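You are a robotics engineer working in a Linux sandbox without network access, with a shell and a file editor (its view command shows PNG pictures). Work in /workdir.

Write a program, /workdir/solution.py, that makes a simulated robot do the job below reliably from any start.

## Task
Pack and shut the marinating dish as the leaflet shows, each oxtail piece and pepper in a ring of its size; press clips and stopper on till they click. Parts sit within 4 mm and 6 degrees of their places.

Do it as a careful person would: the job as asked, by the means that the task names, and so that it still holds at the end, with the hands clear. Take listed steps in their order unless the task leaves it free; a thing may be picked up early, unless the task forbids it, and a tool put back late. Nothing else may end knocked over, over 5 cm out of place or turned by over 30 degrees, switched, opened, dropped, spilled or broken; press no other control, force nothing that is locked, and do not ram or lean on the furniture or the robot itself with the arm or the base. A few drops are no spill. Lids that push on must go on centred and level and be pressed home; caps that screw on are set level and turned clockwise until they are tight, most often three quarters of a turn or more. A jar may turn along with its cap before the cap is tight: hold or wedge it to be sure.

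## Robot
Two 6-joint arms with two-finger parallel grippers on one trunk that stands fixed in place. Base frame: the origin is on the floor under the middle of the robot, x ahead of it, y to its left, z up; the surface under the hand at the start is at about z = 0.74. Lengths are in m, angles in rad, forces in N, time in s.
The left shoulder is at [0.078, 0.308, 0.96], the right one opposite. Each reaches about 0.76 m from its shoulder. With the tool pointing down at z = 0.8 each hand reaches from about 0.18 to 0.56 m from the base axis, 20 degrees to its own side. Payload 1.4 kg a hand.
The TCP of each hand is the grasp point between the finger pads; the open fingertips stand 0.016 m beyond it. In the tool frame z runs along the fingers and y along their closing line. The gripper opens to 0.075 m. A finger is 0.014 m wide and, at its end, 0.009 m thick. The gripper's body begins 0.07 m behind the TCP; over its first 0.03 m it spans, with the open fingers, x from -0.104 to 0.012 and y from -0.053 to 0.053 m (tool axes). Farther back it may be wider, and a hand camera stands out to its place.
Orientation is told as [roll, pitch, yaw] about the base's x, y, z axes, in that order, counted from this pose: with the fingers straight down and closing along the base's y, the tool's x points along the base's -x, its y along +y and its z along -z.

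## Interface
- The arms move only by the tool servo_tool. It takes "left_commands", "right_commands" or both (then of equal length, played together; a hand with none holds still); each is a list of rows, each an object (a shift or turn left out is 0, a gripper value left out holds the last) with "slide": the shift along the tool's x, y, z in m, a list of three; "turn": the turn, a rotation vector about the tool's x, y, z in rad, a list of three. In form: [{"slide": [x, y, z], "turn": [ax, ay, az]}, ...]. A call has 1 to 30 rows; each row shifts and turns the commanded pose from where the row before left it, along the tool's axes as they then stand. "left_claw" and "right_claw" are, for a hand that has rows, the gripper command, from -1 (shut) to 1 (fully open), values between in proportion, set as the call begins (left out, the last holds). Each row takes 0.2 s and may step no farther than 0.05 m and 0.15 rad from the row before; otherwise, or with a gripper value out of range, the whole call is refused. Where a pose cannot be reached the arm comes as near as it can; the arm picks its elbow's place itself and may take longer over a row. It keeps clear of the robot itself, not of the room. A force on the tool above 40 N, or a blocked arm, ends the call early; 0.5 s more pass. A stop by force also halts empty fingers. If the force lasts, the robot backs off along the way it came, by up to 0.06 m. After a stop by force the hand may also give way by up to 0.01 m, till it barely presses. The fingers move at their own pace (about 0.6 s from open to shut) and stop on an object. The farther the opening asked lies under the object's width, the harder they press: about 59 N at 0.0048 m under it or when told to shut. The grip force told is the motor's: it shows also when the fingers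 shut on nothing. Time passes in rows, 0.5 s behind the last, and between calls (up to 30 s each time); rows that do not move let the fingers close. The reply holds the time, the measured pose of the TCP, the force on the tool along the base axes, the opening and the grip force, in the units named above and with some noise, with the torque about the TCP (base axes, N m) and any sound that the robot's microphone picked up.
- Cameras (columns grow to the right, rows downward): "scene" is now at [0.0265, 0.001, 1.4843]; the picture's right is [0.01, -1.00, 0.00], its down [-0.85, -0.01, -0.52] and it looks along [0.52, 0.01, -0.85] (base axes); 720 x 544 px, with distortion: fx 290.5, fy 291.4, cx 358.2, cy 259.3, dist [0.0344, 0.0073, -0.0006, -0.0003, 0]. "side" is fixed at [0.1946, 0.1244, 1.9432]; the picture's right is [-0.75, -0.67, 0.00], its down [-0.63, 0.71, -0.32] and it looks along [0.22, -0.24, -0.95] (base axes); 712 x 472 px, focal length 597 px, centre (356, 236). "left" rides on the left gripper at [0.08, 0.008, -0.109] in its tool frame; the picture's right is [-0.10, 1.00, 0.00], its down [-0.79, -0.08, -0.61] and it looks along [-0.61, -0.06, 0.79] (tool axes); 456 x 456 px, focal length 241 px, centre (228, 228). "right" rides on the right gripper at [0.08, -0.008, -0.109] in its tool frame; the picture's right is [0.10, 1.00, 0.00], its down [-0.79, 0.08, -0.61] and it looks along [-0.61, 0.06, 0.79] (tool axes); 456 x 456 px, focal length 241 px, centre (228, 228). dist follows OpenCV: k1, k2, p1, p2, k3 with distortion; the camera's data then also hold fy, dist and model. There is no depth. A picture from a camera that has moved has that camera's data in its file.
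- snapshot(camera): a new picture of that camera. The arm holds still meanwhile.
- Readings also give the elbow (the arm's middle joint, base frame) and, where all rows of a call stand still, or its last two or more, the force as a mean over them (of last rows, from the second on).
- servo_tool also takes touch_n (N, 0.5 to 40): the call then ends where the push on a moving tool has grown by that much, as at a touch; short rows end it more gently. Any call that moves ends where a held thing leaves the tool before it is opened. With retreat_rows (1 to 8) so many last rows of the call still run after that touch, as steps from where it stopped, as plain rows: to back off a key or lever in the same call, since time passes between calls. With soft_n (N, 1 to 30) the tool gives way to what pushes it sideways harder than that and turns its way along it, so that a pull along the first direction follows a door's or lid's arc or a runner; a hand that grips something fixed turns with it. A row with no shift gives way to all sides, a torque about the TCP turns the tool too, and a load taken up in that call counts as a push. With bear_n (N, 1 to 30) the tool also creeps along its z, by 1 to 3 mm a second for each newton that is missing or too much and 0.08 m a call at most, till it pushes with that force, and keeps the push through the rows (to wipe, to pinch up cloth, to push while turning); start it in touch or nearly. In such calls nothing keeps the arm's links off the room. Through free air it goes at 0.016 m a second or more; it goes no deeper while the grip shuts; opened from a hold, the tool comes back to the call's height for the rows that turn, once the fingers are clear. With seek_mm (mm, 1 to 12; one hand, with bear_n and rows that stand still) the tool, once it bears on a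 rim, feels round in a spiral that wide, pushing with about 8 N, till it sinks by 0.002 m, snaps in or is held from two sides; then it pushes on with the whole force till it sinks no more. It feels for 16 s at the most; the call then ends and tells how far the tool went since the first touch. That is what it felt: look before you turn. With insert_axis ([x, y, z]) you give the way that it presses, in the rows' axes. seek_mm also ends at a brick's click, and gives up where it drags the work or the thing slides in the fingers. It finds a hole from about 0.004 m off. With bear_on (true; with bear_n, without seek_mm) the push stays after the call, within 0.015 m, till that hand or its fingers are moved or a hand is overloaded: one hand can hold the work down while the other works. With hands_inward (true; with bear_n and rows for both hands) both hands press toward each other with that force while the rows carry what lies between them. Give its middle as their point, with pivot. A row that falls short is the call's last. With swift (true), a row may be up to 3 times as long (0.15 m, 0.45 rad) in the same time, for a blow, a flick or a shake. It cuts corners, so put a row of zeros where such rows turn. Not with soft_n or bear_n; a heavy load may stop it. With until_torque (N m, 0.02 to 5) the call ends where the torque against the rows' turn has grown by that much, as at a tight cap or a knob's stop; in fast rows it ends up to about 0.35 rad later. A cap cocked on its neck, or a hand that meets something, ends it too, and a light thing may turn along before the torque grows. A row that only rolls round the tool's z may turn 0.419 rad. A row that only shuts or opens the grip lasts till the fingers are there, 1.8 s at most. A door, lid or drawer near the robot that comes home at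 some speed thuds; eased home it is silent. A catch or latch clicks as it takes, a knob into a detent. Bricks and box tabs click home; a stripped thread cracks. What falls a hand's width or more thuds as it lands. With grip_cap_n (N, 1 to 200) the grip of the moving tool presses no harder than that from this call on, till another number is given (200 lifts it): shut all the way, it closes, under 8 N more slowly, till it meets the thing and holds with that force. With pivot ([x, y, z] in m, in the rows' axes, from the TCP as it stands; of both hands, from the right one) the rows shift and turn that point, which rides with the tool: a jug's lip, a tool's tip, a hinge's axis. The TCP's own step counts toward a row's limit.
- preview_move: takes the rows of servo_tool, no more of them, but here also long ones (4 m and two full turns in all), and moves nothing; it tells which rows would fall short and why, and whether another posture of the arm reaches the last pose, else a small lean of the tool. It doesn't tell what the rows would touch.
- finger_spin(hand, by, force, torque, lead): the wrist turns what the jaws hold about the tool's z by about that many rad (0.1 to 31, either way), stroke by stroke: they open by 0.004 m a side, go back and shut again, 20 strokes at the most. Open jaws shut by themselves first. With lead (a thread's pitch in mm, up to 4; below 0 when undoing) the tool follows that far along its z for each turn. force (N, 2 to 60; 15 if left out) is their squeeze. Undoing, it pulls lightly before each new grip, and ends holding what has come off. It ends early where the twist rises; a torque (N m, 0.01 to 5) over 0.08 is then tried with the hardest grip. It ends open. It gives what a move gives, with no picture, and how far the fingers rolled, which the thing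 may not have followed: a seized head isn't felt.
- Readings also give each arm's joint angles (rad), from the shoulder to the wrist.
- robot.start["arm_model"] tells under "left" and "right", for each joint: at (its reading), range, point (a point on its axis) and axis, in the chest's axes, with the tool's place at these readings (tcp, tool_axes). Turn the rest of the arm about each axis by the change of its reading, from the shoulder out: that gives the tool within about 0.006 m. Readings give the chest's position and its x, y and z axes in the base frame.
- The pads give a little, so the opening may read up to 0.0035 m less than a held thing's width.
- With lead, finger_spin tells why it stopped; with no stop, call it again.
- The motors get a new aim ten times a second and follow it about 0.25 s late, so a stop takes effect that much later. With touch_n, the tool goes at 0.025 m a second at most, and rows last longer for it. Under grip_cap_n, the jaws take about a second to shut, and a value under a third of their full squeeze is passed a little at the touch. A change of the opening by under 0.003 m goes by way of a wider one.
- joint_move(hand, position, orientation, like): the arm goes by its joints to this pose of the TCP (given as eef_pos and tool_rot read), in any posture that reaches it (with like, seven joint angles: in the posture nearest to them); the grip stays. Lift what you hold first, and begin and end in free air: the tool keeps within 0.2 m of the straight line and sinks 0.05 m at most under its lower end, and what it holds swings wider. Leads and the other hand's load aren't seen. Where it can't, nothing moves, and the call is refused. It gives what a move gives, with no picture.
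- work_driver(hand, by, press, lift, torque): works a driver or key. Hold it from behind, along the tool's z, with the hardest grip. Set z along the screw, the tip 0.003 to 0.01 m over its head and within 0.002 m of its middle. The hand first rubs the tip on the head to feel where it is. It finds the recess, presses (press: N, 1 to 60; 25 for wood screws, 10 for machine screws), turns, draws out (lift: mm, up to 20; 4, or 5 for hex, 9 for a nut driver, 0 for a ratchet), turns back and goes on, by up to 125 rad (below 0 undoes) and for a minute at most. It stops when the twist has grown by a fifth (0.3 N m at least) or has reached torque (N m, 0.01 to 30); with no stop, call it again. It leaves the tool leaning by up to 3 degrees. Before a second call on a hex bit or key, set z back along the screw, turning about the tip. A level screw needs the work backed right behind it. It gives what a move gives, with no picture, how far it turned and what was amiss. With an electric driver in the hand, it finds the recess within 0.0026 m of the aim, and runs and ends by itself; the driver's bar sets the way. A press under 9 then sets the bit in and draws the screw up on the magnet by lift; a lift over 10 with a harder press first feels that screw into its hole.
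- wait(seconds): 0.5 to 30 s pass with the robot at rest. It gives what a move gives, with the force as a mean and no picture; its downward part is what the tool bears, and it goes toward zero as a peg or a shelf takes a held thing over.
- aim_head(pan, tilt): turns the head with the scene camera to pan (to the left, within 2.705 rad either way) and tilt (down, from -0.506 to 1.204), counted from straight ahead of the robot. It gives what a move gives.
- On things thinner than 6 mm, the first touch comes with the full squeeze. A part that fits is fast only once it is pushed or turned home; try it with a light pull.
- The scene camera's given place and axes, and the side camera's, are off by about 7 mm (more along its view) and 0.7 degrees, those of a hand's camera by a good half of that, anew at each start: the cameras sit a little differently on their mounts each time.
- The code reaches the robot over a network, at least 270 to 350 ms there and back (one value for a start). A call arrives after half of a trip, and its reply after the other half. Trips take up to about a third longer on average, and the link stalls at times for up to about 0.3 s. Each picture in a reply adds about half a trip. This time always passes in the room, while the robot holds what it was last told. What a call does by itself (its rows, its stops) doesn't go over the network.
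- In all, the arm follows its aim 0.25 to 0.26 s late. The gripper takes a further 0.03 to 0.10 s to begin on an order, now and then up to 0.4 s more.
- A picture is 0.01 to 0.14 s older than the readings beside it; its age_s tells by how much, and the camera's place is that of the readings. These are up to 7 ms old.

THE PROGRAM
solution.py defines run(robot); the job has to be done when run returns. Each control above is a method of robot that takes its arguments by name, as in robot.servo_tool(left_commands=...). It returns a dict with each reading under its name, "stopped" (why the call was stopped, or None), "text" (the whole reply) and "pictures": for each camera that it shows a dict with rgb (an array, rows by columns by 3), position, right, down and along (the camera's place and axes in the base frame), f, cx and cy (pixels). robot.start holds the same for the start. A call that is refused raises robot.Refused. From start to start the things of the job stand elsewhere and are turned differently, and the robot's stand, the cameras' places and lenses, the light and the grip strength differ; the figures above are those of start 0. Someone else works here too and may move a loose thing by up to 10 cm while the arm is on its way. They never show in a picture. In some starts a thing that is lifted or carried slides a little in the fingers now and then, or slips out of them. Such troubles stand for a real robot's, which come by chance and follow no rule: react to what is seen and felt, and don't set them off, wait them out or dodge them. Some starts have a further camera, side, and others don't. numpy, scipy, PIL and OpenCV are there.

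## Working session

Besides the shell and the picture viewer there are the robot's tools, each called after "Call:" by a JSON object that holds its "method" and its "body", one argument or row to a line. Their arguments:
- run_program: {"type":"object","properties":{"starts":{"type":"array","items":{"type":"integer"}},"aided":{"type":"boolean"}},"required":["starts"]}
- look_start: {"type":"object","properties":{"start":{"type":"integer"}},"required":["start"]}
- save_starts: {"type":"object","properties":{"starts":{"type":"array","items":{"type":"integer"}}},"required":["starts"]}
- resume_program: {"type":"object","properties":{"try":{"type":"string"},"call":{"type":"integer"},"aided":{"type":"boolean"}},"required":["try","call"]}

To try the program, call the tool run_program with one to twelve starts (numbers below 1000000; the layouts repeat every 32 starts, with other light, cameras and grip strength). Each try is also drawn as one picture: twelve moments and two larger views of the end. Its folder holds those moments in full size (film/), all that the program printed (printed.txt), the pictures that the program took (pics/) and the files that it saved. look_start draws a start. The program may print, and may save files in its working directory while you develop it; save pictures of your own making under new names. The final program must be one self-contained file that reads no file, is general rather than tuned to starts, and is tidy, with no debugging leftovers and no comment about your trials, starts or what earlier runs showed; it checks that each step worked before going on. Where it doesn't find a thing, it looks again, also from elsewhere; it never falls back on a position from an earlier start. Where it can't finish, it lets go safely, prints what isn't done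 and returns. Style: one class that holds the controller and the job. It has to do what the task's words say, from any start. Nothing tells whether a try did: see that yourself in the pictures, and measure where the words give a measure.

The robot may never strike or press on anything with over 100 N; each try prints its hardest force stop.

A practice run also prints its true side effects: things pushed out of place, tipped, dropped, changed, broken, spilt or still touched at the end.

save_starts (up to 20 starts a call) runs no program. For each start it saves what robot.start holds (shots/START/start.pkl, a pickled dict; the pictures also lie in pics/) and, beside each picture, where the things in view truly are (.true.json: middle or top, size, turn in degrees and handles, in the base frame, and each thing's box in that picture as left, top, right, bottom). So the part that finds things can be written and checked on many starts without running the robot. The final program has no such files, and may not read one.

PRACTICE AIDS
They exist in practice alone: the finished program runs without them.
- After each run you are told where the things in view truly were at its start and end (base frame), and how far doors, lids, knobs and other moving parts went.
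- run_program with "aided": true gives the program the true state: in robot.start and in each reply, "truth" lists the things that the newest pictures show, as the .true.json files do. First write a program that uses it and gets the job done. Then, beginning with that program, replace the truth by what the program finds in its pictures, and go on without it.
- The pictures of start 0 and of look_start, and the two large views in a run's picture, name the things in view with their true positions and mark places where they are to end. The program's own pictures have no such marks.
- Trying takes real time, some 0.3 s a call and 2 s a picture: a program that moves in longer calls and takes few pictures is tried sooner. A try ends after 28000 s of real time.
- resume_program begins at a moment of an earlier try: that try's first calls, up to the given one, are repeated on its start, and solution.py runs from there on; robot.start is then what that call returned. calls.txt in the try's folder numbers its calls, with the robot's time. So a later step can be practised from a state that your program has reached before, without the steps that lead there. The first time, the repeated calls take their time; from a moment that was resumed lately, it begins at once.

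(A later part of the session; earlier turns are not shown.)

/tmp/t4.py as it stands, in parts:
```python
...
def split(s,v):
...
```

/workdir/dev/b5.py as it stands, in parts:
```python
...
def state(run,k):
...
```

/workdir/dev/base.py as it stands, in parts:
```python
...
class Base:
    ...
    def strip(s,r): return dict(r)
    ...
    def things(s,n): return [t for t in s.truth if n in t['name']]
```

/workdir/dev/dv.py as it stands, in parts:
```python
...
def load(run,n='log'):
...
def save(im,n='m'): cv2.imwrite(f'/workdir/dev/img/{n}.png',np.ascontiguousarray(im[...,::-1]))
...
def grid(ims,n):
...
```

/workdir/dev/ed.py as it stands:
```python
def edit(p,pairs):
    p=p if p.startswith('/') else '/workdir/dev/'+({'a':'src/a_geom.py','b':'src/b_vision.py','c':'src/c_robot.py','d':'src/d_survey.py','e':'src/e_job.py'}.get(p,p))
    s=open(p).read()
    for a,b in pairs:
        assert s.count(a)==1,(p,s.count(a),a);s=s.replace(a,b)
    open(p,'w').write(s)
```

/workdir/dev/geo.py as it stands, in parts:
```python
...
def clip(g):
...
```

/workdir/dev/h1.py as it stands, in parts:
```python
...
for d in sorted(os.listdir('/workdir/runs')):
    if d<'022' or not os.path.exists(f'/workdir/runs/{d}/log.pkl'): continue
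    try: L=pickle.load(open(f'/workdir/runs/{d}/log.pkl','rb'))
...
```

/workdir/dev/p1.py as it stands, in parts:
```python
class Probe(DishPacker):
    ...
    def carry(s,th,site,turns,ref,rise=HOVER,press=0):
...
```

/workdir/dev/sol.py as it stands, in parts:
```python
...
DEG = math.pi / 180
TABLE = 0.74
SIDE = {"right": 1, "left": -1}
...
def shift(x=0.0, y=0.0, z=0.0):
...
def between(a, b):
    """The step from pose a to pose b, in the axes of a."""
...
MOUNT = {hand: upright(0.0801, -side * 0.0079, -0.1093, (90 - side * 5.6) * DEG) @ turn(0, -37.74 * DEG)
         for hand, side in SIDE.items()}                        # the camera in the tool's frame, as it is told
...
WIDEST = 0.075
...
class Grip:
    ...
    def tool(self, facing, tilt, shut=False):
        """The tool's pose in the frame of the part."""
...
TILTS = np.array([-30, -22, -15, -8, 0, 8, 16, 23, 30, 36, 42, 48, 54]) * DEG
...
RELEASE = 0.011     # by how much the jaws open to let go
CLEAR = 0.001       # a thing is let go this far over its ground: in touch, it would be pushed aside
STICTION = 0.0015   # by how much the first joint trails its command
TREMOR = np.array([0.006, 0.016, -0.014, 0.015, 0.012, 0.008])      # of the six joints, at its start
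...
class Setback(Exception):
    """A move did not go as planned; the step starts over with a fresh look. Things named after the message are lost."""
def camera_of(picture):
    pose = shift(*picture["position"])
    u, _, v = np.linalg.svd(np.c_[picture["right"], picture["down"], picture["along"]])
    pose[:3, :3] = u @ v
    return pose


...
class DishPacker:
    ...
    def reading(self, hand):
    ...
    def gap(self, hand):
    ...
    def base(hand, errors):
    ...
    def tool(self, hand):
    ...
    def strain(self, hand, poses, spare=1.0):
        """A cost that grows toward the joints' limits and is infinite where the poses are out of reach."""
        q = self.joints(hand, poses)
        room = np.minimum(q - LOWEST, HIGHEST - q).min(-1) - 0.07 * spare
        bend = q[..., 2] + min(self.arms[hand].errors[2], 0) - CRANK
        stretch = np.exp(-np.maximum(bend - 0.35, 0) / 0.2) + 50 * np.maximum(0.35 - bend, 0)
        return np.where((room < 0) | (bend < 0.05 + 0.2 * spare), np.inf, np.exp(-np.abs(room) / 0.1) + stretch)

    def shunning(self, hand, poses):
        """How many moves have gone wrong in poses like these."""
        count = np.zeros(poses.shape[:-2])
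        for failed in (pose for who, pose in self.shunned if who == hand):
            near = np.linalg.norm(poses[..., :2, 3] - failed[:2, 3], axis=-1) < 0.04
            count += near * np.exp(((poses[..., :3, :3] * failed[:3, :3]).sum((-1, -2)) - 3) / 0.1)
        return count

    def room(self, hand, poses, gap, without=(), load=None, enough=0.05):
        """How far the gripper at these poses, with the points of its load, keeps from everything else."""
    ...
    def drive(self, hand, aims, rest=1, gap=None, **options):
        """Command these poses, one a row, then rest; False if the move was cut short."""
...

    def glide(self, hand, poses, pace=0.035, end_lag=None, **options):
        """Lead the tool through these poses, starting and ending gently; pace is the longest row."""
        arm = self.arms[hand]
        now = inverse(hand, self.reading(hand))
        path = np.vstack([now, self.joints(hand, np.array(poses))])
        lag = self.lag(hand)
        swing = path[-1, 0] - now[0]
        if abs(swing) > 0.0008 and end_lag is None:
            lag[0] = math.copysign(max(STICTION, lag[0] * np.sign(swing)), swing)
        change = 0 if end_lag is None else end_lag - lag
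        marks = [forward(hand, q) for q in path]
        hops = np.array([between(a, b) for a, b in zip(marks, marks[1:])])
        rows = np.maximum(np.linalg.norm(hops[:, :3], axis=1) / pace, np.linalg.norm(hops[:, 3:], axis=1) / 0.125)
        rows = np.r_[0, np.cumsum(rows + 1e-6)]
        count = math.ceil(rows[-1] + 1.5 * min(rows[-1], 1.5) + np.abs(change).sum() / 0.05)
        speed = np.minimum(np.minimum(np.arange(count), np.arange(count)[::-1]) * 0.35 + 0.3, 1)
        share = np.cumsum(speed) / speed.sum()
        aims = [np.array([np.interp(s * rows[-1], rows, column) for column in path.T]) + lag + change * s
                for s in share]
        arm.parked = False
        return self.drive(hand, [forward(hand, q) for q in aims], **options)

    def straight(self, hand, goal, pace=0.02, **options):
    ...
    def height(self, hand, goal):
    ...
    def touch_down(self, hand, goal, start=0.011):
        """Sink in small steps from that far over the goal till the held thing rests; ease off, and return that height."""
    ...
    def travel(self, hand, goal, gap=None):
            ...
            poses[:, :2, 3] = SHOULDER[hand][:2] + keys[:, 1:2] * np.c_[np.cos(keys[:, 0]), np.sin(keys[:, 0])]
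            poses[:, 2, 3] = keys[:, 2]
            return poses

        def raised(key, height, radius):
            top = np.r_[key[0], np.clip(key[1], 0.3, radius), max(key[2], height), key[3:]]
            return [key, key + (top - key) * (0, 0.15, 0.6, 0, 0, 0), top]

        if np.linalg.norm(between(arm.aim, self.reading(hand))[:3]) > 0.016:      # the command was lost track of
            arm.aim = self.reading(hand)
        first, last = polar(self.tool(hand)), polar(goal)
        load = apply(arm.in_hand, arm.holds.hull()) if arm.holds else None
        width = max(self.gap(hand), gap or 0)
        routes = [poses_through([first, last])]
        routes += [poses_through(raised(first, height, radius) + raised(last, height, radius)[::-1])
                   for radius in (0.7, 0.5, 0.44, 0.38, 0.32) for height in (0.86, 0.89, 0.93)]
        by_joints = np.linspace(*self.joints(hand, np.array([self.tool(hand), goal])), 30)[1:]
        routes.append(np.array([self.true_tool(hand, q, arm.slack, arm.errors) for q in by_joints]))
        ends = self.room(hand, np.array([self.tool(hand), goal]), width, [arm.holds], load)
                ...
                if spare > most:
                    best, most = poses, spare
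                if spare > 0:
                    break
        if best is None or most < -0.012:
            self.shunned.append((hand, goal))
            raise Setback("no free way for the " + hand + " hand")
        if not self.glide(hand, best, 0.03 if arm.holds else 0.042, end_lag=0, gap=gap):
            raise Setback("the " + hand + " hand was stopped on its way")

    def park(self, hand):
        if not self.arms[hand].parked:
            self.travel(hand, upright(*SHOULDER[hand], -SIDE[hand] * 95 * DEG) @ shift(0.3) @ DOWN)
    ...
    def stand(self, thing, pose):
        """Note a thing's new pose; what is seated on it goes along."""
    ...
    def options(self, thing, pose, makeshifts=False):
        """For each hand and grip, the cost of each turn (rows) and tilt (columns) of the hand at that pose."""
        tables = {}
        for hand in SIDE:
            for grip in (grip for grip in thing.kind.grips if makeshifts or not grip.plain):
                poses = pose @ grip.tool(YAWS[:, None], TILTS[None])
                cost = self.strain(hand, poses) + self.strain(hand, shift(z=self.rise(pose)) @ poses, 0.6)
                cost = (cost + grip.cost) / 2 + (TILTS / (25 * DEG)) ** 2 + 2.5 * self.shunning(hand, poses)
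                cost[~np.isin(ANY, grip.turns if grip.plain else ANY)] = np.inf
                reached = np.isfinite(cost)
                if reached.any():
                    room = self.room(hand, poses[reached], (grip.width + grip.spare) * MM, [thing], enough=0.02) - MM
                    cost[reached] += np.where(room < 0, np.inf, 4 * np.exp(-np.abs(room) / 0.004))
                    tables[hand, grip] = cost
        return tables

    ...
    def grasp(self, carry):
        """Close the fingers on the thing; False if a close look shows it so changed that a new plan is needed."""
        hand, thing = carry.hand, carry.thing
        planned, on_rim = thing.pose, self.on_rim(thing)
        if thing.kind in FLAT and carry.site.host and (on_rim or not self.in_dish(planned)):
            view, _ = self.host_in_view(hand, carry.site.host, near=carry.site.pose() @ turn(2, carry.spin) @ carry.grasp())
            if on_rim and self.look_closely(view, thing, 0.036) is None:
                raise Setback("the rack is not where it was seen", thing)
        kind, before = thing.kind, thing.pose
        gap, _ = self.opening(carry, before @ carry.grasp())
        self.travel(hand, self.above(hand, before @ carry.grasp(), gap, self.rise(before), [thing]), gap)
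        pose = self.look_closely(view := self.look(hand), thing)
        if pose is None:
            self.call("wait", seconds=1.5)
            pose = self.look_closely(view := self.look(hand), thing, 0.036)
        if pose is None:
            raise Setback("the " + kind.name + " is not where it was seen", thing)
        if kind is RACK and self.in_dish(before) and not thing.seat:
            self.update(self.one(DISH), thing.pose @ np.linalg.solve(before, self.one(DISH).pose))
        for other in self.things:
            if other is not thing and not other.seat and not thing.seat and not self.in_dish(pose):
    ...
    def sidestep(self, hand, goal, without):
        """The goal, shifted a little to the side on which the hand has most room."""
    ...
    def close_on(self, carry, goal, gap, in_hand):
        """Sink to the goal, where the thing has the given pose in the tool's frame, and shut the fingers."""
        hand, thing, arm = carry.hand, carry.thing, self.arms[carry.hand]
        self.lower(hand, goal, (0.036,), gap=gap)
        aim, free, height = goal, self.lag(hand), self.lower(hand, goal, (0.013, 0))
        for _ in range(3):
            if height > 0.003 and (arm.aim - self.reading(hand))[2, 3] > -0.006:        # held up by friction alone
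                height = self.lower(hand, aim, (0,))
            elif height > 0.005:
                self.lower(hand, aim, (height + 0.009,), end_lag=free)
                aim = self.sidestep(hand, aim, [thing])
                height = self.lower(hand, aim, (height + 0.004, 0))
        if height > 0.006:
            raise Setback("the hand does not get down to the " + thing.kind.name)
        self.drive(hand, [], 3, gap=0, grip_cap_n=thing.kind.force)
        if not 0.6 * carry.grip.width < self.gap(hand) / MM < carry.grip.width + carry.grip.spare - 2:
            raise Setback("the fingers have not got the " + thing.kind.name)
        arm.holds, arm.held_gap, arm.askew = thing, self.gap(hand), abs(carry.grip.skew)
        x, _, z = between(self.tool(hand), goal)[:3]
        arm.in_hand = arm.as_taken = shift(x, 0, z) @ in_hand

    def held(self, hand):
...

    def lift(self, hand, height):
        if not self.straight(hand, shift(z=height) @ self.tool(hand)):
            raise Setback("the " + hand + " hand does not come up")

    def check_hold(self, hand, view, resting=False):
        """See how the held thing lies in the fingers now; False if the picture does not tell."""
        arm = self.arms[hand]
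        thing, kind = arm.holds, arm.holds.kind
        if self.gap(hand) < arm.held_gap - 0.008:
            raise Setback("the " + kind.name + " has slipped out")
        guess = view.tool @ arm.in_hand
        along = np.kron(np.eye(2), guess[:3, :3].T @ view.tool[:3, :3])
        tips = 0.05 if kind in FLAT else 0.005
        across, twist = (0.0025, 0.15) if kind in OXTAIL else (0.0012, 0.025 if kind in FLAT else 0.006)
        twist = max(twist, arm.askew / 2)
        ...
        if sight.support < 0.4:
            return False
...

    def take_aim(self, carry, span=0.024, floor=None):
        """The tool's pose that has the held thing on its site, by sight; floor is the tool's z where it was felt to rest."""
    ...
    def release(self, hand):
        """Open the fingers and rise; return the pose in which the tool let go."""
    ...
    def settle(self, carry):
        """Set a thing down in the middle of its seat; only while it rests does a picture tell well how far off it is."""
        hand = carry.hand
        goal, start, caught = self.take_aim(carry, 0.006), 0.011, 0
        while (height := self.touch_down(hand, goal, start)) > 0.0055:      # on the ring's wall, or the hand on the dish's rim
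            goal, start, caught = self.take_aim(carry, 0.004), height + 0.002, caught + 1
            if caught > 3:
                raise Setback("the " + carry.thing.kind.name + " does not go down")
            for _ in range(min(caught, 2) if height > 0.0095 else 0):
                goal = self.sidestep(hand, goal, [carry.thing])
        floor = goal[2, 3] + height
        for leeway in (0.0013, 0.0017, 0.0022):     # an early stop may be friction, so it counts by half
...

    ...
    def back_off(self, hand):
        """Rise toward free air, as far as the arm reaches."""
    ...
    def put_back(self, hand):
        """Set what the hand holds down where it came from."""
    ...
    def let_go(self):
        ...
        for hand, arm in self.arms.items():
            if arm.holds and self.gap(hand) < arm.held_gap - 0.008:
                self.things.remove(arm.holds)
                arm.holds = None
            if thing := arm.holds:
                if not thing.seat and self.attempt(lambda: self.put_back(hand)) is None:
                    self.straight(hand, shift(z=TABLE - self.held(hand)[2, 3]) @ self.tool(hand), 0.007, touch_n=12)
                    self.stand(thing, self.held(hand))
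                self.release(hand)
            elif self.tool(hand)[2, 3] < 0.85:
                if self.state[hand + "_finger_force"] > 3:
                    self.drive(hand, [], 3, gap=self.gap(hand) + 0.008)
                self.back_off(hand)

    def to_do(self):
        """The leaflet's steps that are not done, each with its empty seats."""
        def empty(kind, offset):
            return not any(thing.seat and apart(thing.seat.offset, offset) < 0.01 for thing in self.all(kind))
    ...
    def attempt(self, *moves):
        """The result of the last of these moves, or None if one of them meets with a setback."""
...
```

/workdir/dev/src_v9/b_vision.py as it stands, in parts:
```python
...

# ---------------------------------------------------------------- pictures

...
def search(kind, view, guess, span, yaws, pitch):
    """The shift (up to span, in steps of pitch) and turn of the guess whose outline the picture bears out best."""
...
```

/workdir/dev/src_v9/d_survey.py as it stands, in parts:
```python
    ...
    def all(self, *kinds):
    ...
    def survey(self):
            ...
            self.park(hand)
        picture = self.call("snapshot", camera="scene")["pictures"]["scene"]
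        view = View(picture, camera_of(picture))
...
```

View /workdir/runs/038_start90/film/09_573s.png

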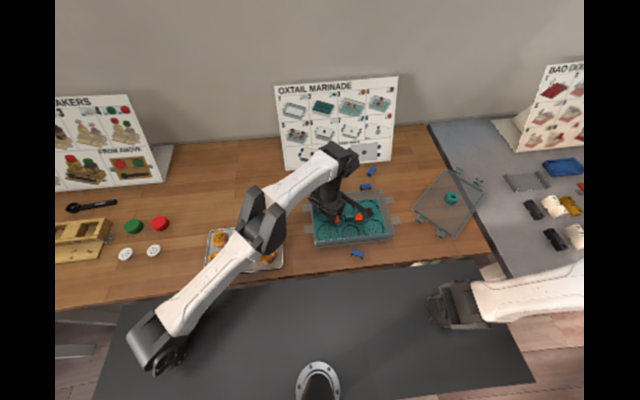

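View /workdir/dev/img/m.png

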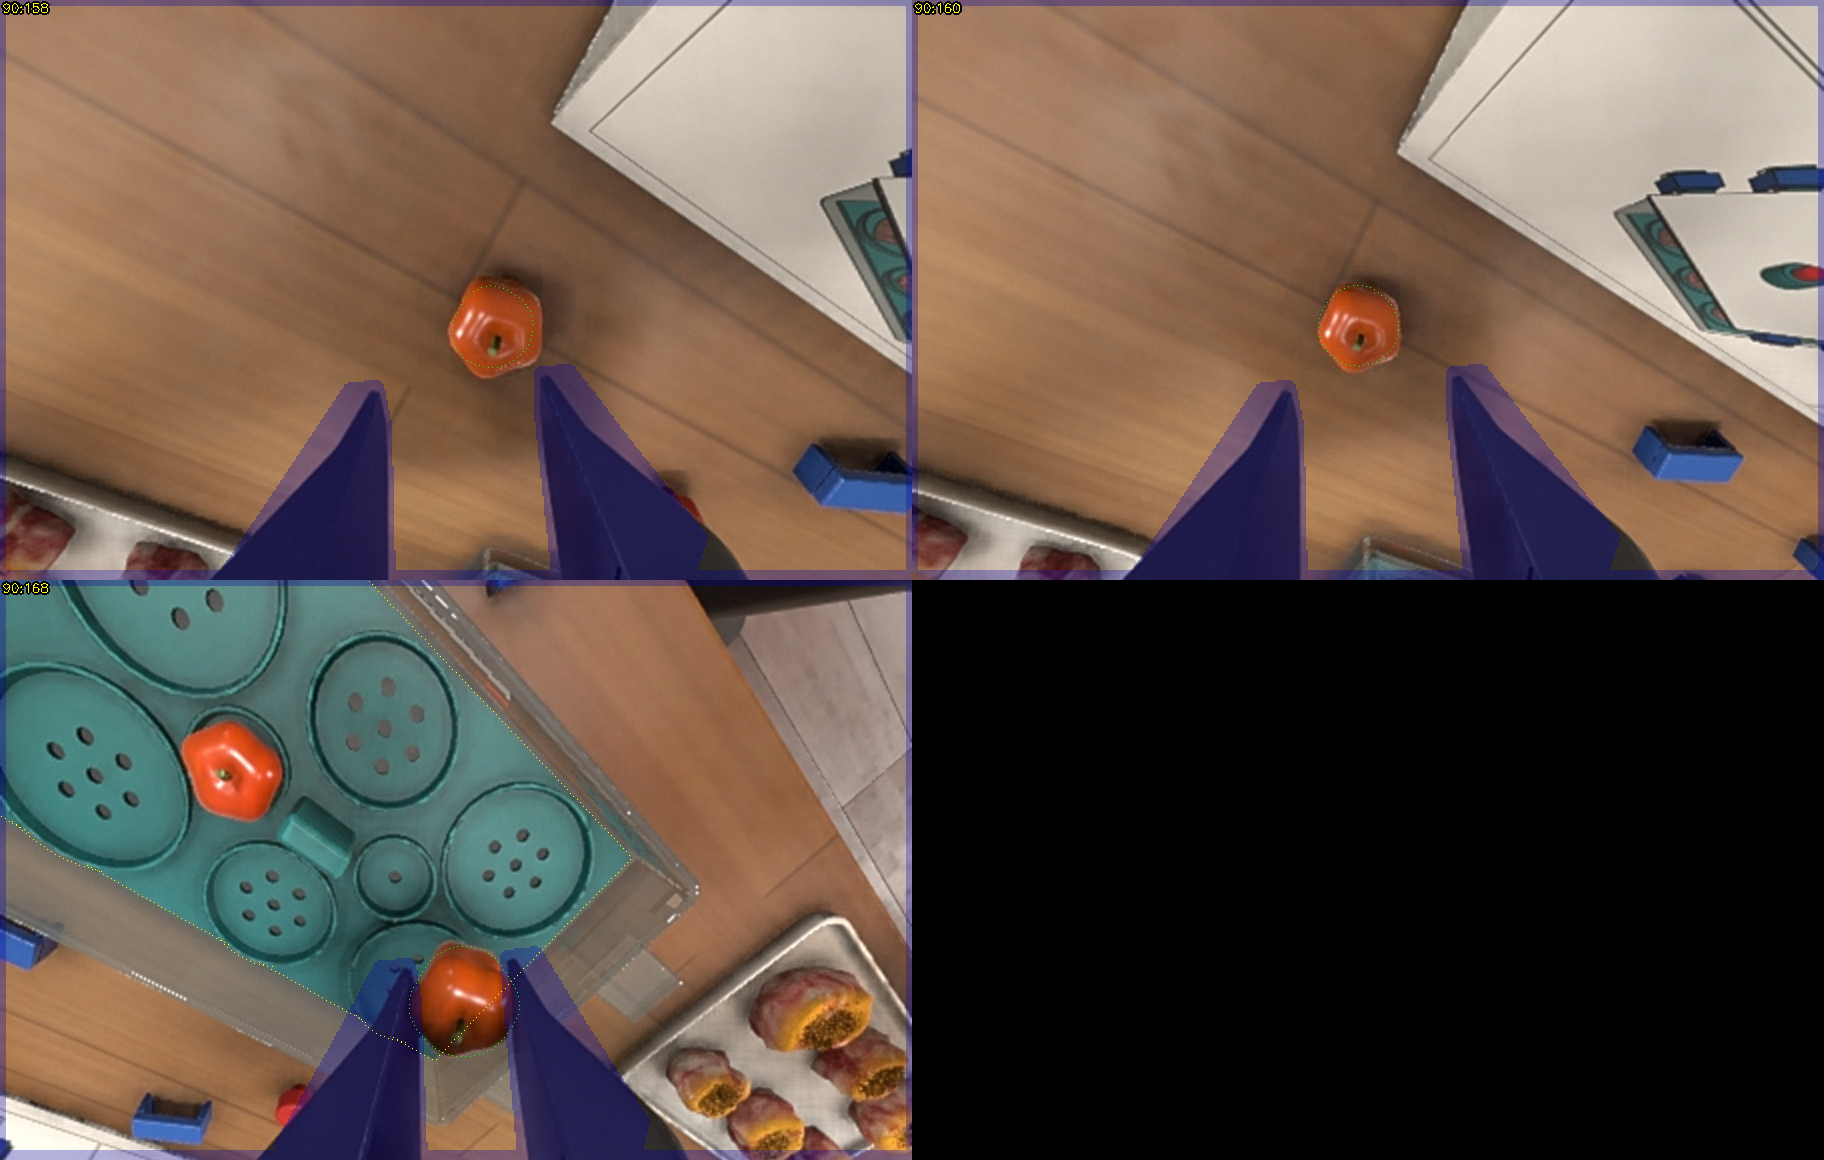

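```bash
cat > /tmp/x.py <<'E'
from dv import *
import glob,os
out=[]
for d in sorted(glob.glob('/workdir/runs/03[578]_*')):
    try: L=pickle.load(open(d+'/log.pkl','rb'))
    except Exception as e: continue
    for k,(n,a,r) in enumerate(L):
        if n=='snapshot' and a['camera'] in SIDE:
            p=r['pictures'][a['camera']]
            if p['position'][0]<.2:
                im=cv2.imdecode(p['rgb'],1) if p['rgb'].ndim<3 else p['rgb']
                out.append((d[-6:]+d[-2:],k,a['camera'],np.round(p['position'],3),np.round(p['along'],2),cv2.resize(im,(152,152),interpolation=cv2.INTER_AREA)))
    del L
out.sort(key=lambda o:o[3][0]);print(len(out))
sel=[];
for o in out:
    if all(np.linalg.norm(o[3]-s[3])>.02 for s in sel): sel.append(o)
ims=[]
for o in sel[:40]:
    im=o[5][...,::-1].copy();cv2.putText(im,'%d %d %d'%tuple(o[3]*1e3),(2,140),0,.42,(255,255,0),1);cv2.putText(im,'%.1f %.1f %.1f'%tuple(o[4]),(2,126),0,.42,(255,255,0),1);ims.append(im)
save(grid(ims,8))
E
cd /workdir/dev; PYTHONPATH=.:$PYTHONPATH python /tmp/x.py; grep -n "RING_WALLS\|^PLATE\|^RIM" src/b_vision.py | cut -c1-260; grep -n "def stand" -A12 src/d_survey.py
```

```text
110
91:RING_WALLS = ("shade", 0.12, [lathe((radius, PLATE - 0.5), (radius - 0.6, PLATE + 4.5), x=x, y=y) for radius, rings
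14:    def stand(self, thing, pose):
15-        """Note a thing's new pose; what is seated on it goes along."""
16-        for other in self.things:
17-            if other.seat and other.seat.host is thing:
18-                self.stand(other, pose @ np.linalg.solve(thing.pose, other.pose))
19-        thing.pose = upright(*pose[:3, 3], heading(pose))
20-
21-    def update(self, thing, pose):
22-        """Note a thing's new place on its level; what it is seated on goes along too."""
23-        pose = upright(*pose[:2, 3], thing.pose[2, 3], heading(pose))
24-        if thing.seat:
25-            self.update(thing.seat.host, pose @ np.linalg.solve(thing.pose, thing.seat.host.pose))
26-        else:
```

View /workdir/dev/img/m.png

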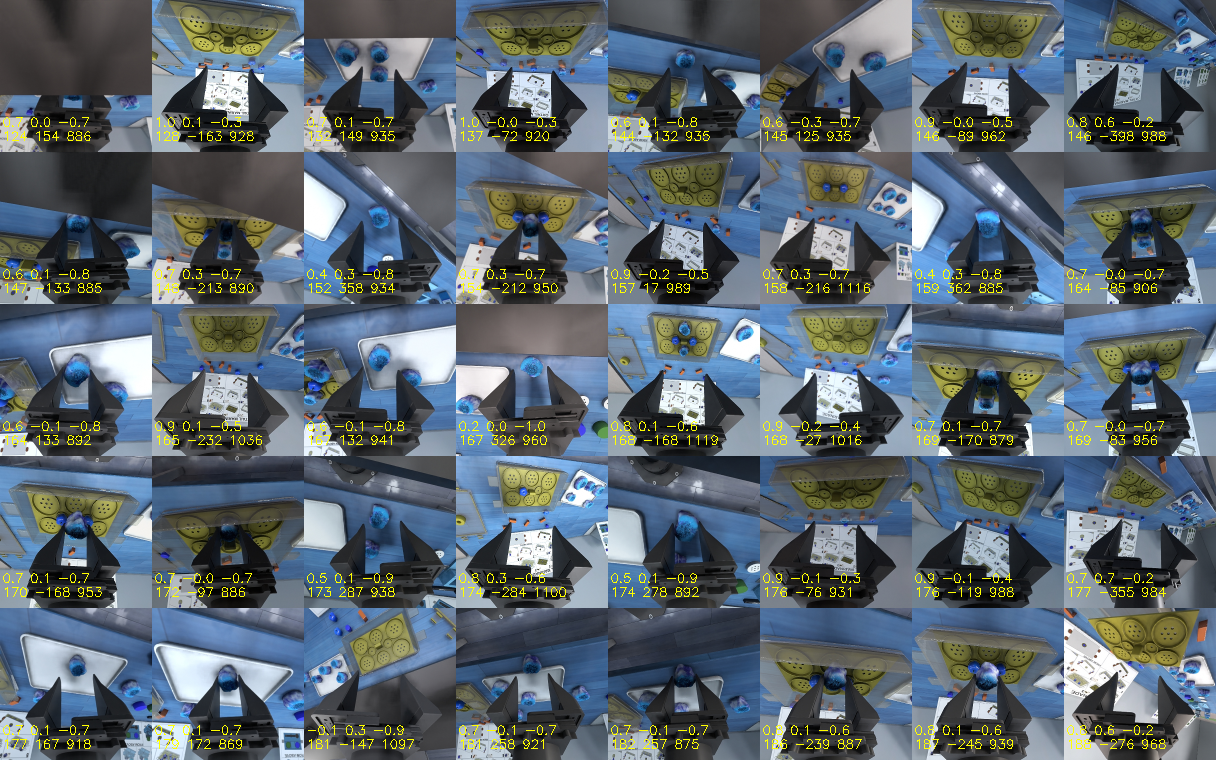

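```bash
cd /workdir/dev; cp -r src src_v10; cat src/d_survey.py
```

```text
    # ------------------------------------------------------------ knowing where things are

    def all(self, *kinds):
        return [thing for thing in self.things if thing.kind in kinds]

    def loose(self, *kinds):
        return [thing for thing in self.all(*kinds) if not thing.seat]

    def one(self, kind):
        if not self.all(kind):
            raise Setback("the " + kind.name + " is not to be seen")
        return self.all(kind)[0]

    def stand(self, thing, pose):
        """Note a thing's new pose; what is seated on it goes along."""
        for other in self.things:
            if other.seat and other.seat.host is thing:
                self.stand(other, pose @ np.linalg.solve(thing.pose, other.pose))
        thing.pose = upright(*pose[:3, 3], heading(pose))

    def update(self, thing, pose):
        """Note a thing's new place on its level; what it is seated on goes along too."""
        pose = upright(*pose[:2, 3], thing.pose[2, 3], heading(pose))
        if thing.seat:
            self.update(thing.seat.host, pose @ np.linalg.solve(thing.pose, thing.seat.host.pose))
        else:
            self.stand(thing, pose)

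    def grounds(self, kind):
        """What a thing of this kind may stand on, highest first: (pose, half length, half width)."""
        out = [(lid.pose @ shift(z=LID_TOP * MM), 0.125, 0.082) for lid in self.all(LID) if kind not in (LID, RACK, TRAY)]
        for dish in self.all(DISH):
            if kind in (LID, RACK):
                out.append((dish.pose @ shift(z=(RIM - 4) * MM), 0.125, 0.082))
            elif kind is not TRAY:
                out.append((dish.pose @ shift(z=(FLOOR + PLATE) * MM), 0.121, 0.078))
        return out + [(tray.pose @ shift(z=0.004), 0.115, 0.072) for tray in self.all(TRAY) if kind is not TRAY]

    def spot(self, view, kinds):
        """The things of these kinds that the picture shows, best first; those that are known stay as they are."""
        kind, height = kinds[-1], kinds[-1].patch[1] * MM
        dish = self.all(DISH)
        found = []
        for unlike, size, pose in patches(kind, view, TABLE):
            if kinds == OXTAIL:
                unlike = min(unlike, max(0.3, unlike - 0.35))
            pixel = view.pixels(pose[:3, 3] + (0, 0, height))
            if unlike > 0.6 or not -0.8 < pose[1, 3] < 0.58:
                continue
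            same = [thing for thing in self.all(*kinds)
                    if np.linalg.norm((view.on_level(pixel, thing.pose[2, 3] + height) - thing.pose[:3, 3])[:2]) < 0.024]
            for ground, half_x, half_y in self.grounds(kind):
                point = view.on_level(pixel, ground[2, 3] + height) - (0, 0, height)
                if (np.abs(apply(np.linalg.inv(ground), point)[:2]) < (half_x, half_y)).all():
                    pose = upright(*point, heading(pose))
                    if kind is RACK and self.in_dish(pose) and abs(math.sin(heading(pose) - heading(ground))) < 0.15:
                        pose = dish[0].pose @ shift(z=FLOOR * MM)
                    break
            far = max(0.0, apart(pose, dish[0].pose) - 0.45) if dish else 0.0
            found.append((0.0, same[0]) if same else (unlike + 3 * far, Thing(kind, pose, size)))
        return [thing for _, thing in sorted(found, key=lambda entry: entry[0]) if not thing.seat]

    def restock(self, view, kinds, everywhere=True):
        """Bring the list of loose things of these kinds up to date; the head's picture shows nearly all of the table."""
        wanted = sum(COUNT[kind] for kind in kinds) - len(self.all(*kinds)) + len(self.loose(*kinds))
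        if wanted:
            old, seen = self.loose(*kinds), self.spot(view, kinds)
            moved = [thing for thing in seen if everywhere and any(apart(thing.pose, known.pose) < 0.2 for known in old)]
            kept = list(dict.fromkeys(moved + old + seen))[:wanted]
            self.things = [thing for thing in self.things if thing not in old] + kept
            for thing in kept:
                if thing not in old and thing.kind in (LID, TRAY):
                    turns = np.arange(0, 180, 3) if thing.kind is LID else np.arange(-9, 10, 3)
                    guess = search(thing.kind, view, thing.pose, 0.009, turns * DEG, 0.003)
                    thing.pose = fit(thing.kind, view, guess, [0.01, 0.01, 1e-4, 1e-4, 1e-4, 0.1], (3, 2)).pose
            self.rank_oxtail()

    def rank_oxtail(self):
        """Of the pieces whose size no hand has seen from close by, the smallest are taken for the small ones."""
        small = COUNT[SMALL] - sum(not thing.size for thing in self.all(SMALL))
        for rank, thing in enumerate(sorted((t for t in self.all(*OXTAIL) if t.size), key=lambda t: t.size)):
            thing.kind = SMALL if rank < small else LARGE

    def find_dish(self, view):
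        clear = view.hidden.copy()
        for thing in self.loose(LID, TRAY):
            if thing.pose[2, 3] < TABLE + 0.03:
                view.hide(apply(thing.pose, thing.hull()))
        known = self.all(DISH)
        if known:
            guess = search(DISH, view, known[0].pose, 0.16, np.arange(-40, 41, 5) * DEG, 0.008)
        else:
            guess = search(DISH, view, upright(0.42, -0.1, TABLE), 0.32, np.arange(0, 180, 7.5) * DEG, 0.012)
        guess = search(DISH, view, guess, 0.012, np.arange(-6, 7, 2) * DEG, 0.002)
        sight = fit(DISH, view, guess, [0.01, 0.01, 1e-4, 1e-4, 1e-4, 0.1], (3, 2))
        view.hidden = clear
        if sight.support < 0.5:
            return
        if not known:
            self.things.append(Thing(DISH, sight.pose))
        elif apart(sight.pose, known[0].pose) > 0.014 or abs(wrap(heading(sight.pose) - heading(known[0].pose))) > 4 * DEG:
            self.update(known[0], sight.pose)

    def hide_leaflets(self, view):
        for block in self.leaflets:
            face = apply(block.pose, [(-0.05, y, z) for y in (-0.215, 0.215) for z in (-0.15, 0.15)])
            if view.local(face)[:, 2].min() > 0.02:
                view.hide(face)

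    def survey(self):
        """Park both arms and see with the head's camera where everything is."""
        for hand in SIDE:
            self.park(hand)
        picture = self.call("snapshot", camera="scene")["pictures"]["scene"]
        view = View(picture, camera_of(picture))
        self.leaflets = self.leaflets or [Block(shift(*foot) @ turn(1, 31 * DEG) @ shift(0.05, 0, 0.15), np.array([0.05, 0.21, 0.15]))
                                          for foot in leaflet_feet(view)]
        self.hide_leaflets(view)
        first = not self.all(DISH)
        if not first:
            self.find_dish(view)
        for kind in (TRAY, RACK, LID):
            self.restock(view, (kind,))
        if first:
            self.find_dish(view)
        for kinds in ((PEPPER,), OXTAIL, (CLIP,), (STOPPER,)):
            self.restock(view, kinds)
        if self.things:
            span = np.vstack([apply(thing.pose, thing.hull()) for thing in self.things])[:, 1]
            self.flanks = [Block(shift(0.6, y, TABLE), np.array([0.42, 0.3, 0.11]))
                           for y in (max(span.max(), 0.3) + 0.42, min(span.min(), -0.5) - 0.42)]
        return view

    def scan(self, kinds):
        """Go over the table with the hands' cameras till all things of these kinds are found."""
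        def missing():
            return len(self.all(*kinds)) < sum(COUNT[kind] for kind in kinds)

        if missing():
            self.survey()
        for x, y in ((x, y) for x in (0.19, 0.4, 0.6) for y in (-0.28, -0.08, -0.48, 0.12, 0.32)):
            hand = "right" if y < 0 else "left"
            if missing() and self.arms[hand].calibrated:
                self.park(OTHER[hand])
                try:
                    view = self.go_and_look(hand, box(x / MM, y / MM, 60, 110, TABLE / MM, TABLE / MM))
                except Setback:
                    continue
                self.hide_leaflets(view)
                self.restock(view, kinds, everywhere=False)

    def in_dish(self, pose):
        return any((np.abs(between(dish.pose, pose)[:2]) < (0.125, 0.082)).all() for dish in self.all(DISH))

    def on_rim(self, thing):
        return thing.kind is RACK and self.in_dish(thing.pose) and thing.pose[2, 3] > TABLE + 0.04

    def covered(self):
        return any(self.in_dish(lid.pose) or any(arm.holds is lid for arm in self.arms.values()) for lid in self.all(LID))

    def seen_by_food(self, thing):
        return thing.kind is DISH and self.covered() and any(food.seat for food in self.all(*FOOD))

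    def guise(self, thing, alone=False):
        """How the thing looks now: behind glass the rack is known by its rings, and parts that are joined are seen as one."""
        parts = [(thing, thing.kind.layers)]
        for rack in self.all(RACK):
            if rack.seat and thing.kind in (RACK, DISH) and not alone:
                parts = [(rack, [RING_WALLS]), (self.one(DISH), DISH.layers)]
            elif thing is rack and self.in_dish(rack.pose) and not self.on_rim(rack):
                parts = [(rack, [RING_WALLS])]
        if self.seen_by_food(thing):
            parts = [(thing, DISH.layers)] + [(food, [(colour, 0.2 * least, solids) for colour, least, solids in food.kind.layers])
                                              for food in self.all(*FOOD) if food.seat]
        if thing.kind is LID and thing.seat:
            parts += [(part, part.kind.layers) for part in self.all(DISH) + self.all(CLIP) if part.seat or part.kind is DISH]
        layers, holes = {}, None
        for part, shown in parts:
            place = np.linalg.solve(thing.pose, part.pose)
            for colour, least, solids in shown:
                layers.setdefault((colour, least if colour != "glass" else 0.05), []).extend(apply(place, s) for s in solids)
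            holes = holes if part.kind.holes is None else apply(place, part.kind.holes)
        return replace(thing.kind, layers=[(*key, solids) for key, solids in layers.items()], holes=holes)

    def unobstructed(self, view, thing):
        """The picture without the pixels where other things are in front of this one."""
        view = copy.copy(view)
        view.hidden = view.hidden.copy()
        for arm in self.arms.values():
            if arm.holds not in (None, thing) and arm.holds.kind is not LID:
                view.hide(apply(view.tool @ arm.in_hand, arm.holds.hull()))
        for rack in self.all(RACK) if thing.kind is DISH else ():
            if self.on_rim(rack) and not any(arm.holds is rack for arm in self.arms.values()):
                view.hide(apply(rack.pose, rack.hull() * 1.12))
        for food in self.all(*FOOD) if thing.kind in (RACK, DISH) and not self.seen_by_food(thing) else ():
            if food.seat:
                view.hide(apply(food.pose, food.hull()))
        return view

    def locate(self, view, thing, span=0.024, free=False):
        """The thing's pose in a hand's picture, or None if it is not within about that span of where it should be."""
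        kind, looks, view = thing.kind, self.guise(thing), self.unobstructed(view, thing)
        if kind in FLAT:
            spread = [0.01, 0.01, 0.012, 0.1, 0.1, 0.1] if free else [0.01, 0.01, 0.002, 0.01, 0.01, span * 4]
        else:
            spread = [0.01, 0.01, 0.001, 0.005, 0.005, 0.3 if kind.swing else 1e-4]
        yaws = np.linspace(-1, 1, 7 if kind.swing else 1) * kind.swing * (min(span / 0.024, 1) if kind in FLAT else 1)
        guesses = [search(looks, view, thing.pose, span, YAWS if kind in OXTAIL else yaws, min(0.003, span / 3))]
        if kind in OXTAIL:
            guesses = [search(looks, view, guesses[0] @ turn(2, yaw), 0.008, yaws[1::2], 0.002) for yaw in YAWS[::2]]
        reaches = (3, 2, 2) if span < 0.005 else (6, 5, 3, 2, 2) if kind in FLAT else (5, 3, 2)
        sights = [fit(looks, view, guess, spread, reaches) for guess in guesses]
        sight = max(sights, key=lambda s: s.contrast + 0.02 * (not thing.size) * math.cos(heading(s.pose) - heading(thing.pose)))
        if kind in (RACK, DISH) and self.one(RACK).seat and not self.covered():     # the rack has some play in the dish
            looks, level = self.guise(thing, alone=True), upright(*sight.pose[:2, 3], thing.pose[2, 3], heading(sight.pose))
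            start = search(looks, view, level, 0.006, np.arange(-1, 2) * DEG, 0.0015)
            alone = fit(looks, view, level, [0.01, 0.01, 0.0015, 0.005, 0.005, 0.05], (4, 3, 2, 2), start)
            sight = alone if alone.is_clear(kind, spread) else sight
        return sight.pose if sight.is_clear(kind, spread) else None

    def look_closely(self, view, thing, span=0.024):
        """Bring a loose thing's pose up to date from a hand's picture, and tell the size of oxtail by its curry."""
        for _, size, pose in patches(LARGE, view, thing.pose[2, 3]) if thing.size and thing.kind in OXTAIL else ():
            whole = view.shows(view.pixels(apply(pose, lathe((size / 2 / MM + 5, 32))))).all()
            if thing.size and whole and size > 0.025 and apart(pose, thing.pose) < 0.028:
                small = size < 0.0395 and len(self.all(SMALL)) - len(self.loose(SMALL)) < COUNT[SMALL]
                thing.kind, thing.pose, thing.size = SMALL if small else LARGE, pose, 0.0
                self.rank_oxtail()
        pose = self.locate(view, thing, span)
        if pose is not None:
            self.update(thing, pose)
        return pose
```

```bash
cd /workdir/runs; cat > /tmp/x.py <<'E'
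import glob,re,numpy as np
D=[];H=[]
for f in sorted(glob.glob('/workdir/runs/03[3578]_*/notes.txt')):
    g=None;kind=None;first=False
    for l in open(f):
        if 'PLAN' in l: kind=l.split()[3];g=None;seat=' seat ' in l;first=True
        m=re.search(r'take True gap ([\d.]+)',l)
        if m: g=float(m[1])
        m=re.search(r' hold .* gap ([\d.]+)',l)
        if m and g: D.append((g-float(m[1]),f[-21:-10],l.split()[0],kind))
        m=re.search(r'touch \d+ h ([-\d.]+)',l)
        if m and first and seat and kind in('pepper','small','large'): H.append((float(m[1]),f[-21:-10],l.split()[0],kind));first=False
        if 'TILT' in l: print(f[-21:-10],l[:200].strip())
D.sort(reverse=True);print(len(D),[(round(d[0],1),)+d[1:] for d in D[:14]])
H.sort(reverse=True);print(len(H),H[:22]);print(np.percentile([h[0] for h in H],[5,25,50,75,95]))
E
python /tmp/x.py; sed -n 88,94p /workdir/dev/src/b_vision.py | cut -c1-250
```

```text
038_start94 222 605s  INSPECTED True est [0.3 -2.8 180.0] rack[-0.2 3.2 0.0] sm8.5/11.5 TILT12 sc0.7/3.8 sc1.9/2.4
038_start94 251 679s  INSPECTED True est [0.8 -2.5 179.9] rack[-0.4 2.2 0.0] sm8.5/10.6 TILT12 sc1.7/3.8 sc1.9/1.5
1069 [(3.1, '038_start89', '357', 'large'), (2.0, '038_start93', '267', 'small'), (1.9, '035_start68', '390', 'large'), (1.3, '033_start95', '345', 'large'), (1.2, '038_start92', '276', 'large'), (1.2, '038_start92', '274', 'large'), (1.1, '038_start92', '264', 'large'), (1.1, '038_start92', '261', 'large'), (1.1, '035_start69', '232', 'large'), (1.1, '035_start69', '230', 'large'), (1.1, '035_start69', '228', 'large'), (1.0, '033_start88', '288', 'large'), (0.9, '033_start88', '283', 'large'), (0.9, '033_start88', '281', 'large')]
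175 [(11.8, '038_start94', '244', 'small'), (11.1, '038_start90', '180', 'pepper'), (10.1, '033_start86', '302', 'large'), (9.6, '033_start88', '185', 'small'), (7.6, '038_start94', '198', 'small'), (7.3, '033_start66', '266', 'large'), (6.7, '035_start73', '187', 'small'), (6.6, '035_start78', '351', 'large'), (6.3, '038_start92', '406', 'large'), (6.1, '035_start75', '391', 'large'), (5.9, '037_start85', '242', 'large'), (5.2, '038_start93', '369', 'large'), (4.6, '033_start95', '376', 'large'), (3.8, '033_start95', '321', 'large'), (3.7, '038_start93', '195', 'small'), (3.7, '035_start75', '141', 'pepper'), (3.6, '035_start68', '144', 'pepper'), (3.5, '037_start82', '474', 'large'), (3.1, '037_start87', '94', 'pepper'), (3.0, '033_start95', '241', 'large'), (2.9, '035_start77', '383', 'large'), (2.9, '035_start69', '263', 'large')]
[-3.23 -1.95 -0.6   0.9   6.16]
    holes=np.array([(x + r * math.cos(k * 60 * DEG), y + r * math.sin(k * 60 * DEG), PLATE - 0.2)
                    for x, y in SMALL_RINGS + LARGE_RINGS for k, r in enumerate([13] * 6 + [0])]
                   + [(x, y, PLATE - 0.2) for x, y in PEPPER_RINGS]) * MM)
RING_WALLS = ("shade", 0.12, [lathe((radius, PLATE - 0.5), (radius - 0.6, PLATE + 4.5), x=x, y=y) for radius, rings
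                              in ((17.3, PEPPER_RINGS), (27.4, SMALL_RINGS), (33.7, LARGE_RINGS)) for x, y in rings])
LID = Kind(
    "lid",
```

```bash
cd /workdir/dev; cat > /tmp/x.py <<'E'
from ed import edit
edit('c',[
("stretch = np.exp(-np.maximum(bend - 0.35, 0) / 0.2) + 50","stretch = 2.5 * np.exp(-np.maximum(bend - 0.35, 0) / 0.16) + 50"),
("""        if np.linalg.norm(between(arm.aim, self.reading(hand))[:3]) > 0.016:      # the command was lost track of
            arm.aim = self.reading(hand)
        first, last""","""        self.catch_up(hand)
        first, last"""),
("""            raise Setback("the " + hand + " hand was stopped on its way")
""","""            raise Setback("the " + hand + " hand was stopped on its way")
        if self.catch_up(hand):
            self.straight(hand, goal, end_lag=0)
"""),
("""    def glide(self""","""    def catch_up(self, hand):
        \"\"\"In free air the arm is close to its command; if it seems not to be, the command was lost track of.\"\"\"
        arm = self.arms[hand]
        lost = np.linalg.norm(between(arm.aim, arm.read)[:3]) > 0.016
        arm.aim = arm.read if lost else arm.aim
        return lost

    def glide(self"""),
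("""    def shunning(self""","""    def blindness(self, hand, poses):
        \"\"\"How much the trunk is in the way of the hand's camera at these poses, from 0 to 1.\"\"\"
        cameras = np.linalg.inv(self.base(hand, self.arms[hand].errors)) @ poses @ MOUNT[hand]
        return np.clip((0.168 - cameras[..., 0, 3]) / 0.03, 0, 1)

    def shunning(self"""),
("""STICTION =""","""WALL = 0.0045       # the height of the rack's rings
STICTION ="""),
])
edit('e',[
("""                cost = (cost + grip.cost) / 2 + (TILTS / (25 * DEG)) ** 2 + 2.5 * self.shunning(hand, poses)
""","""                cost = (cost + grip.cost) / 2 + (TILTS / (25 * DEG)) ** 2
                cost += 2.5 * self.shunning(hand, poses) + 6 * self.blindness(hand, poses)
"""),
("""raise Setback("the fingers have not got the " + thing.kind.name)""","""raise Setback("the fingers have not got the " + thing.kind.name, thing)"""),
("""        if self.gap(hand) < arm.held_gap - 0.008:
            raise Setback("the " + kind.name + " has slipped out")""","""        if self.slipped(hand):
            raise Setback("the " + kind.name + " has slipped")"""),
("""    def lift(self""","""    def slipped(self, hand):
        return self.gap(hand) < self.arms[hand].held_gap - 0.0055

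    def lift(self"""),
("""        hand = carry.hand
        goal, start, caught = self.take_aim(carry, 0.006), 0.011, 0
        while (height := self.touch_down(hand, goal, start)) > 0.0055:      # on the ring's wall, or the hand on the dish's rim
            goal, start, caught = self.take_aim(carry, 0.004), height + 0.002, caught + 1
            if caught > 3:
                raise Setback("the " + carry.thing.kind.name + " does not go down")
            for _ in range(min(caught, 2) if height > 0.0095 else 0):
                goal = self.sidestep(hand, goal, [carry.thing])
""","""        hand, thing = carry.hand, carry.thing
        goal, start, caught = self.take_aim(carry, 0.006), 0.011, 0
        while (height := self.touch_down(hand, goal, start)) > 0.0055:      # on the ring's wall, or the hand on the dish's rim
            if (caught := caught + 1) > 3:
                raise Setback("the " + thing.kind.name + " does not go down")
            on_wall = height < (0.013 if self.room(hand, goal[None], self.gap(hand), [thing])[0] > 0.004 else 0.0095)
            goal = self.take_aim(carry, 0.004, goal[2, 3] + height - WALL if on_wall else None)
            start = self.height(hand, goal) + 0.001
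            for _ in range(0 if on_wall else min(caught, 2)):
                goal = self.sidestep(hand, goal, [thing])
"""),
("""            if arm.holds and self.gap(hand) < arm.held_gap - 0.008:
                self.things.remove(arm.holds)
                arm.holds = None
            if thing := arm.holds:
                if not thing.seat and self.attempt(lambda: self.put_back(hand)) is None:
                    self.straight(hand, shift(z=TABLE - self.held(hand)[2, 3]) @ self.tool(hand), 0.007, touch_n=12)
                    self.stand(thing, self.held(hand))
                self.release(hand)
            elif self.tool(hand)[2, 3] < 0.85:
                if self.state[hand + "_finger_force"] > 3:
                    self.drive(hand, [], 3, gap=self.gap(hand) + 0.008)
                self.back_off(hand)
""","""            if thing := arm.holds:
                empty = self.gap(hand) < 0.004
                if empty or not thing.seat and (self.slipped(hand) or self.attempt(lambda: self.put_back(hand)) is None):
                    self.things = [other for other in self.things if other is not thing]
                    if not empty:
                        self.straight(hand, shift(z=TABLE - self.held(hand)[2, 3]) @ self.tool(hand), 0.007, touch_n=10)
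                arm.holds = None
                self.drive(hand, [], 3, gap=arm.held_gap + RELEASE)
            while self.state[hand + "_finger_force"] > 5 and 0.004 < self.gap(hand) < WIDEST - 0.012:
                self.drive(hand, [], 4, gap=self.gap(hand) + 0.008)
            if self.tool(hand)[2, 3] < 0.85:
                self.back_off(hand)
"""),
])
E
PYTHONPATH=.:$PYTHONPATH python /tmp/x.py; cat feas2.py; cat sm.sh
```

```text
# offline: plan the whole job on the 32 layouts, from the true places
from dv import *
def tp(t):
    P=tpose(t);return P@turn(2,math.pi/2) if kindof(t) in (CLIP,LARGE,SMALL) else P
class R:
    def __init__(s,st): s.start=st
class V:
    def __init__(s,P): s.P=P
    def chart(s,c,h):
        if c=='white': return np.zeros(CHART.shape[:2],np.uint8)
        f=(CHART[...,0]>max(.17,s.P.one(DISH).pose[0,3]-.17))&(CHART[...,0]<s.P.one(DISH).pose[0,3]+.25)&(CHART[...,1]>-.6)&(CHART[...,1]<.45)
        f=f.astype(np.uint8)
        for t in s.P.things: cv2.fillConvexPoly(f,cv2.convexHull(np.rint((apply(t.pose,t.hull())[:,:2]-CHART[0,0,:2])/CELL).astype(np.int32)),0)
        return f
    def pixels(s,p): return p
    def on_level(s,p,h): return p
class P(DishPacker):
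    def survey(s): return V(s)
for n in map(int,sys.argv[1:]):
    st=pickle.load(open(f'/workdir/shots/{n}/start.pkl','rb'));T={}
    for f in glob.glob(f'/workdir/shots/{n}/pics/*.true.json'):
        j=json.load(open(f));j=j if isinstance(j,list) else j.get('things',j)
        for t in j: T[t['name'],tuple(t['centre'])]=t
    s=P(R(st));t0=time.time();s.things=[Thing(kindof(t),tp(t)) for t in T.values() if kindof(t)]
    on=[t for t in s.all(*OXTAIL) if t.pose[2,3]>.742]
    if on: s.things.append(Thing(TRAY,upright(*np.mean([t.pose[:2,3] for t in on],0),TABLE-.012,math.pi/2)))
    D=s.one(DISH).pose
    import sol;pic=st['pictures']['scene'];E=table_edge(View(pic,camera_of(pic)),D);sol.table_edge=lambda v,d:E
    s.leaflets=[Block(shift(D[0,3]+.25,D[1,3],TABLE)@turn(1,31*DEG)@shift(0.05,0,0.15),np.array([0.05,0.21,0.15]))]
    print(n,end=' ')
    for kind,host,offs,depth in STEPS:
        print('|',end='')
        for it in range(10):
            filled=[t.seat.offset for t in s.all(kind) if t.seat]
            seats=[Site(s.one(host),o,depth,True) for o in offs if not any(o is f for f in filled)]
            if not seats or not s.loose(kind): break
            try: c=s.plan(s.loose(kind),seats)
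            except Setback:
                print('FAIL',kind.name,[t.pose[:2,3].round(2).tolist() for t in s.loose(kind)],end=' ')
                for t,q in zip(s.loose(kind),seats): t.seat=q;t.pose=q.pose()
                break
            if c.slide is not None:
                m=mmdeg(between(s.one(DISH).pose,c.slide));print('SLIDE',c.hand[0],'%.0f'%c.cost,((c.slide-s.one(DISH).pose)[:2,3]*1e3).round(),m[5],end=' ');s.slid=s.slid@np.linalg.solve(s.one(DISH).pose,c.slide);s.update(s.one(DISH),c.slide);continue
            G=c.thing.pose@c.grasp();H=c.site.pose()@turn(2,c.spin)@c.grasp(True);bend=s.joints(c.hand,np.array([G,shift(z=s.rise(c.thing.pose))@G,H,shift(z=s.rise(c.site.pose()))@H]))[:,2].min()-CRANK
            print('B%.2f'%bend if bend<.5 else '',end='')
            print(f"{c.hand[0]}{'' if c.site.final else '>'}{'*%.0f,%.0f:'%(c.grip.skew/DEG,c.grip.roll/DEG) if c.grip.plain else ''}{c.cost:.0f}/{c.tilt/DEG:.0f}",end=' ')
            c.thing.pose=c.site.pose()@turn(2,c.spin)
            if c.site.final: c.thing.seat=c.site
    print('%.0fs'%(time.time()-t0))
#!/bin/bash
# sm.sh RUN : short account of a run
grep "PLAN\|SETBACK\|EXCEPTION\|CORRECT\|PRESS\|pop\|reach\|force\|would" /workdir/runs/$1*/notes.txt | sed -e 's/\.[0-9]\b//g' -e 's/ cpu.*//' -e 's/ oxtail//' -e 's/ spin.*skew/ skew/' -e 's/ spin.*//' -e 's/ 7[0-9][0-9]\]/]/g' -e 's/PLAN //' -e 's/ [0-9]*s / /' | cut -c1-130
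grep INSPECTED /workdir/runs/$1*/notes.txt | tail -1 | cut -c1-200
```

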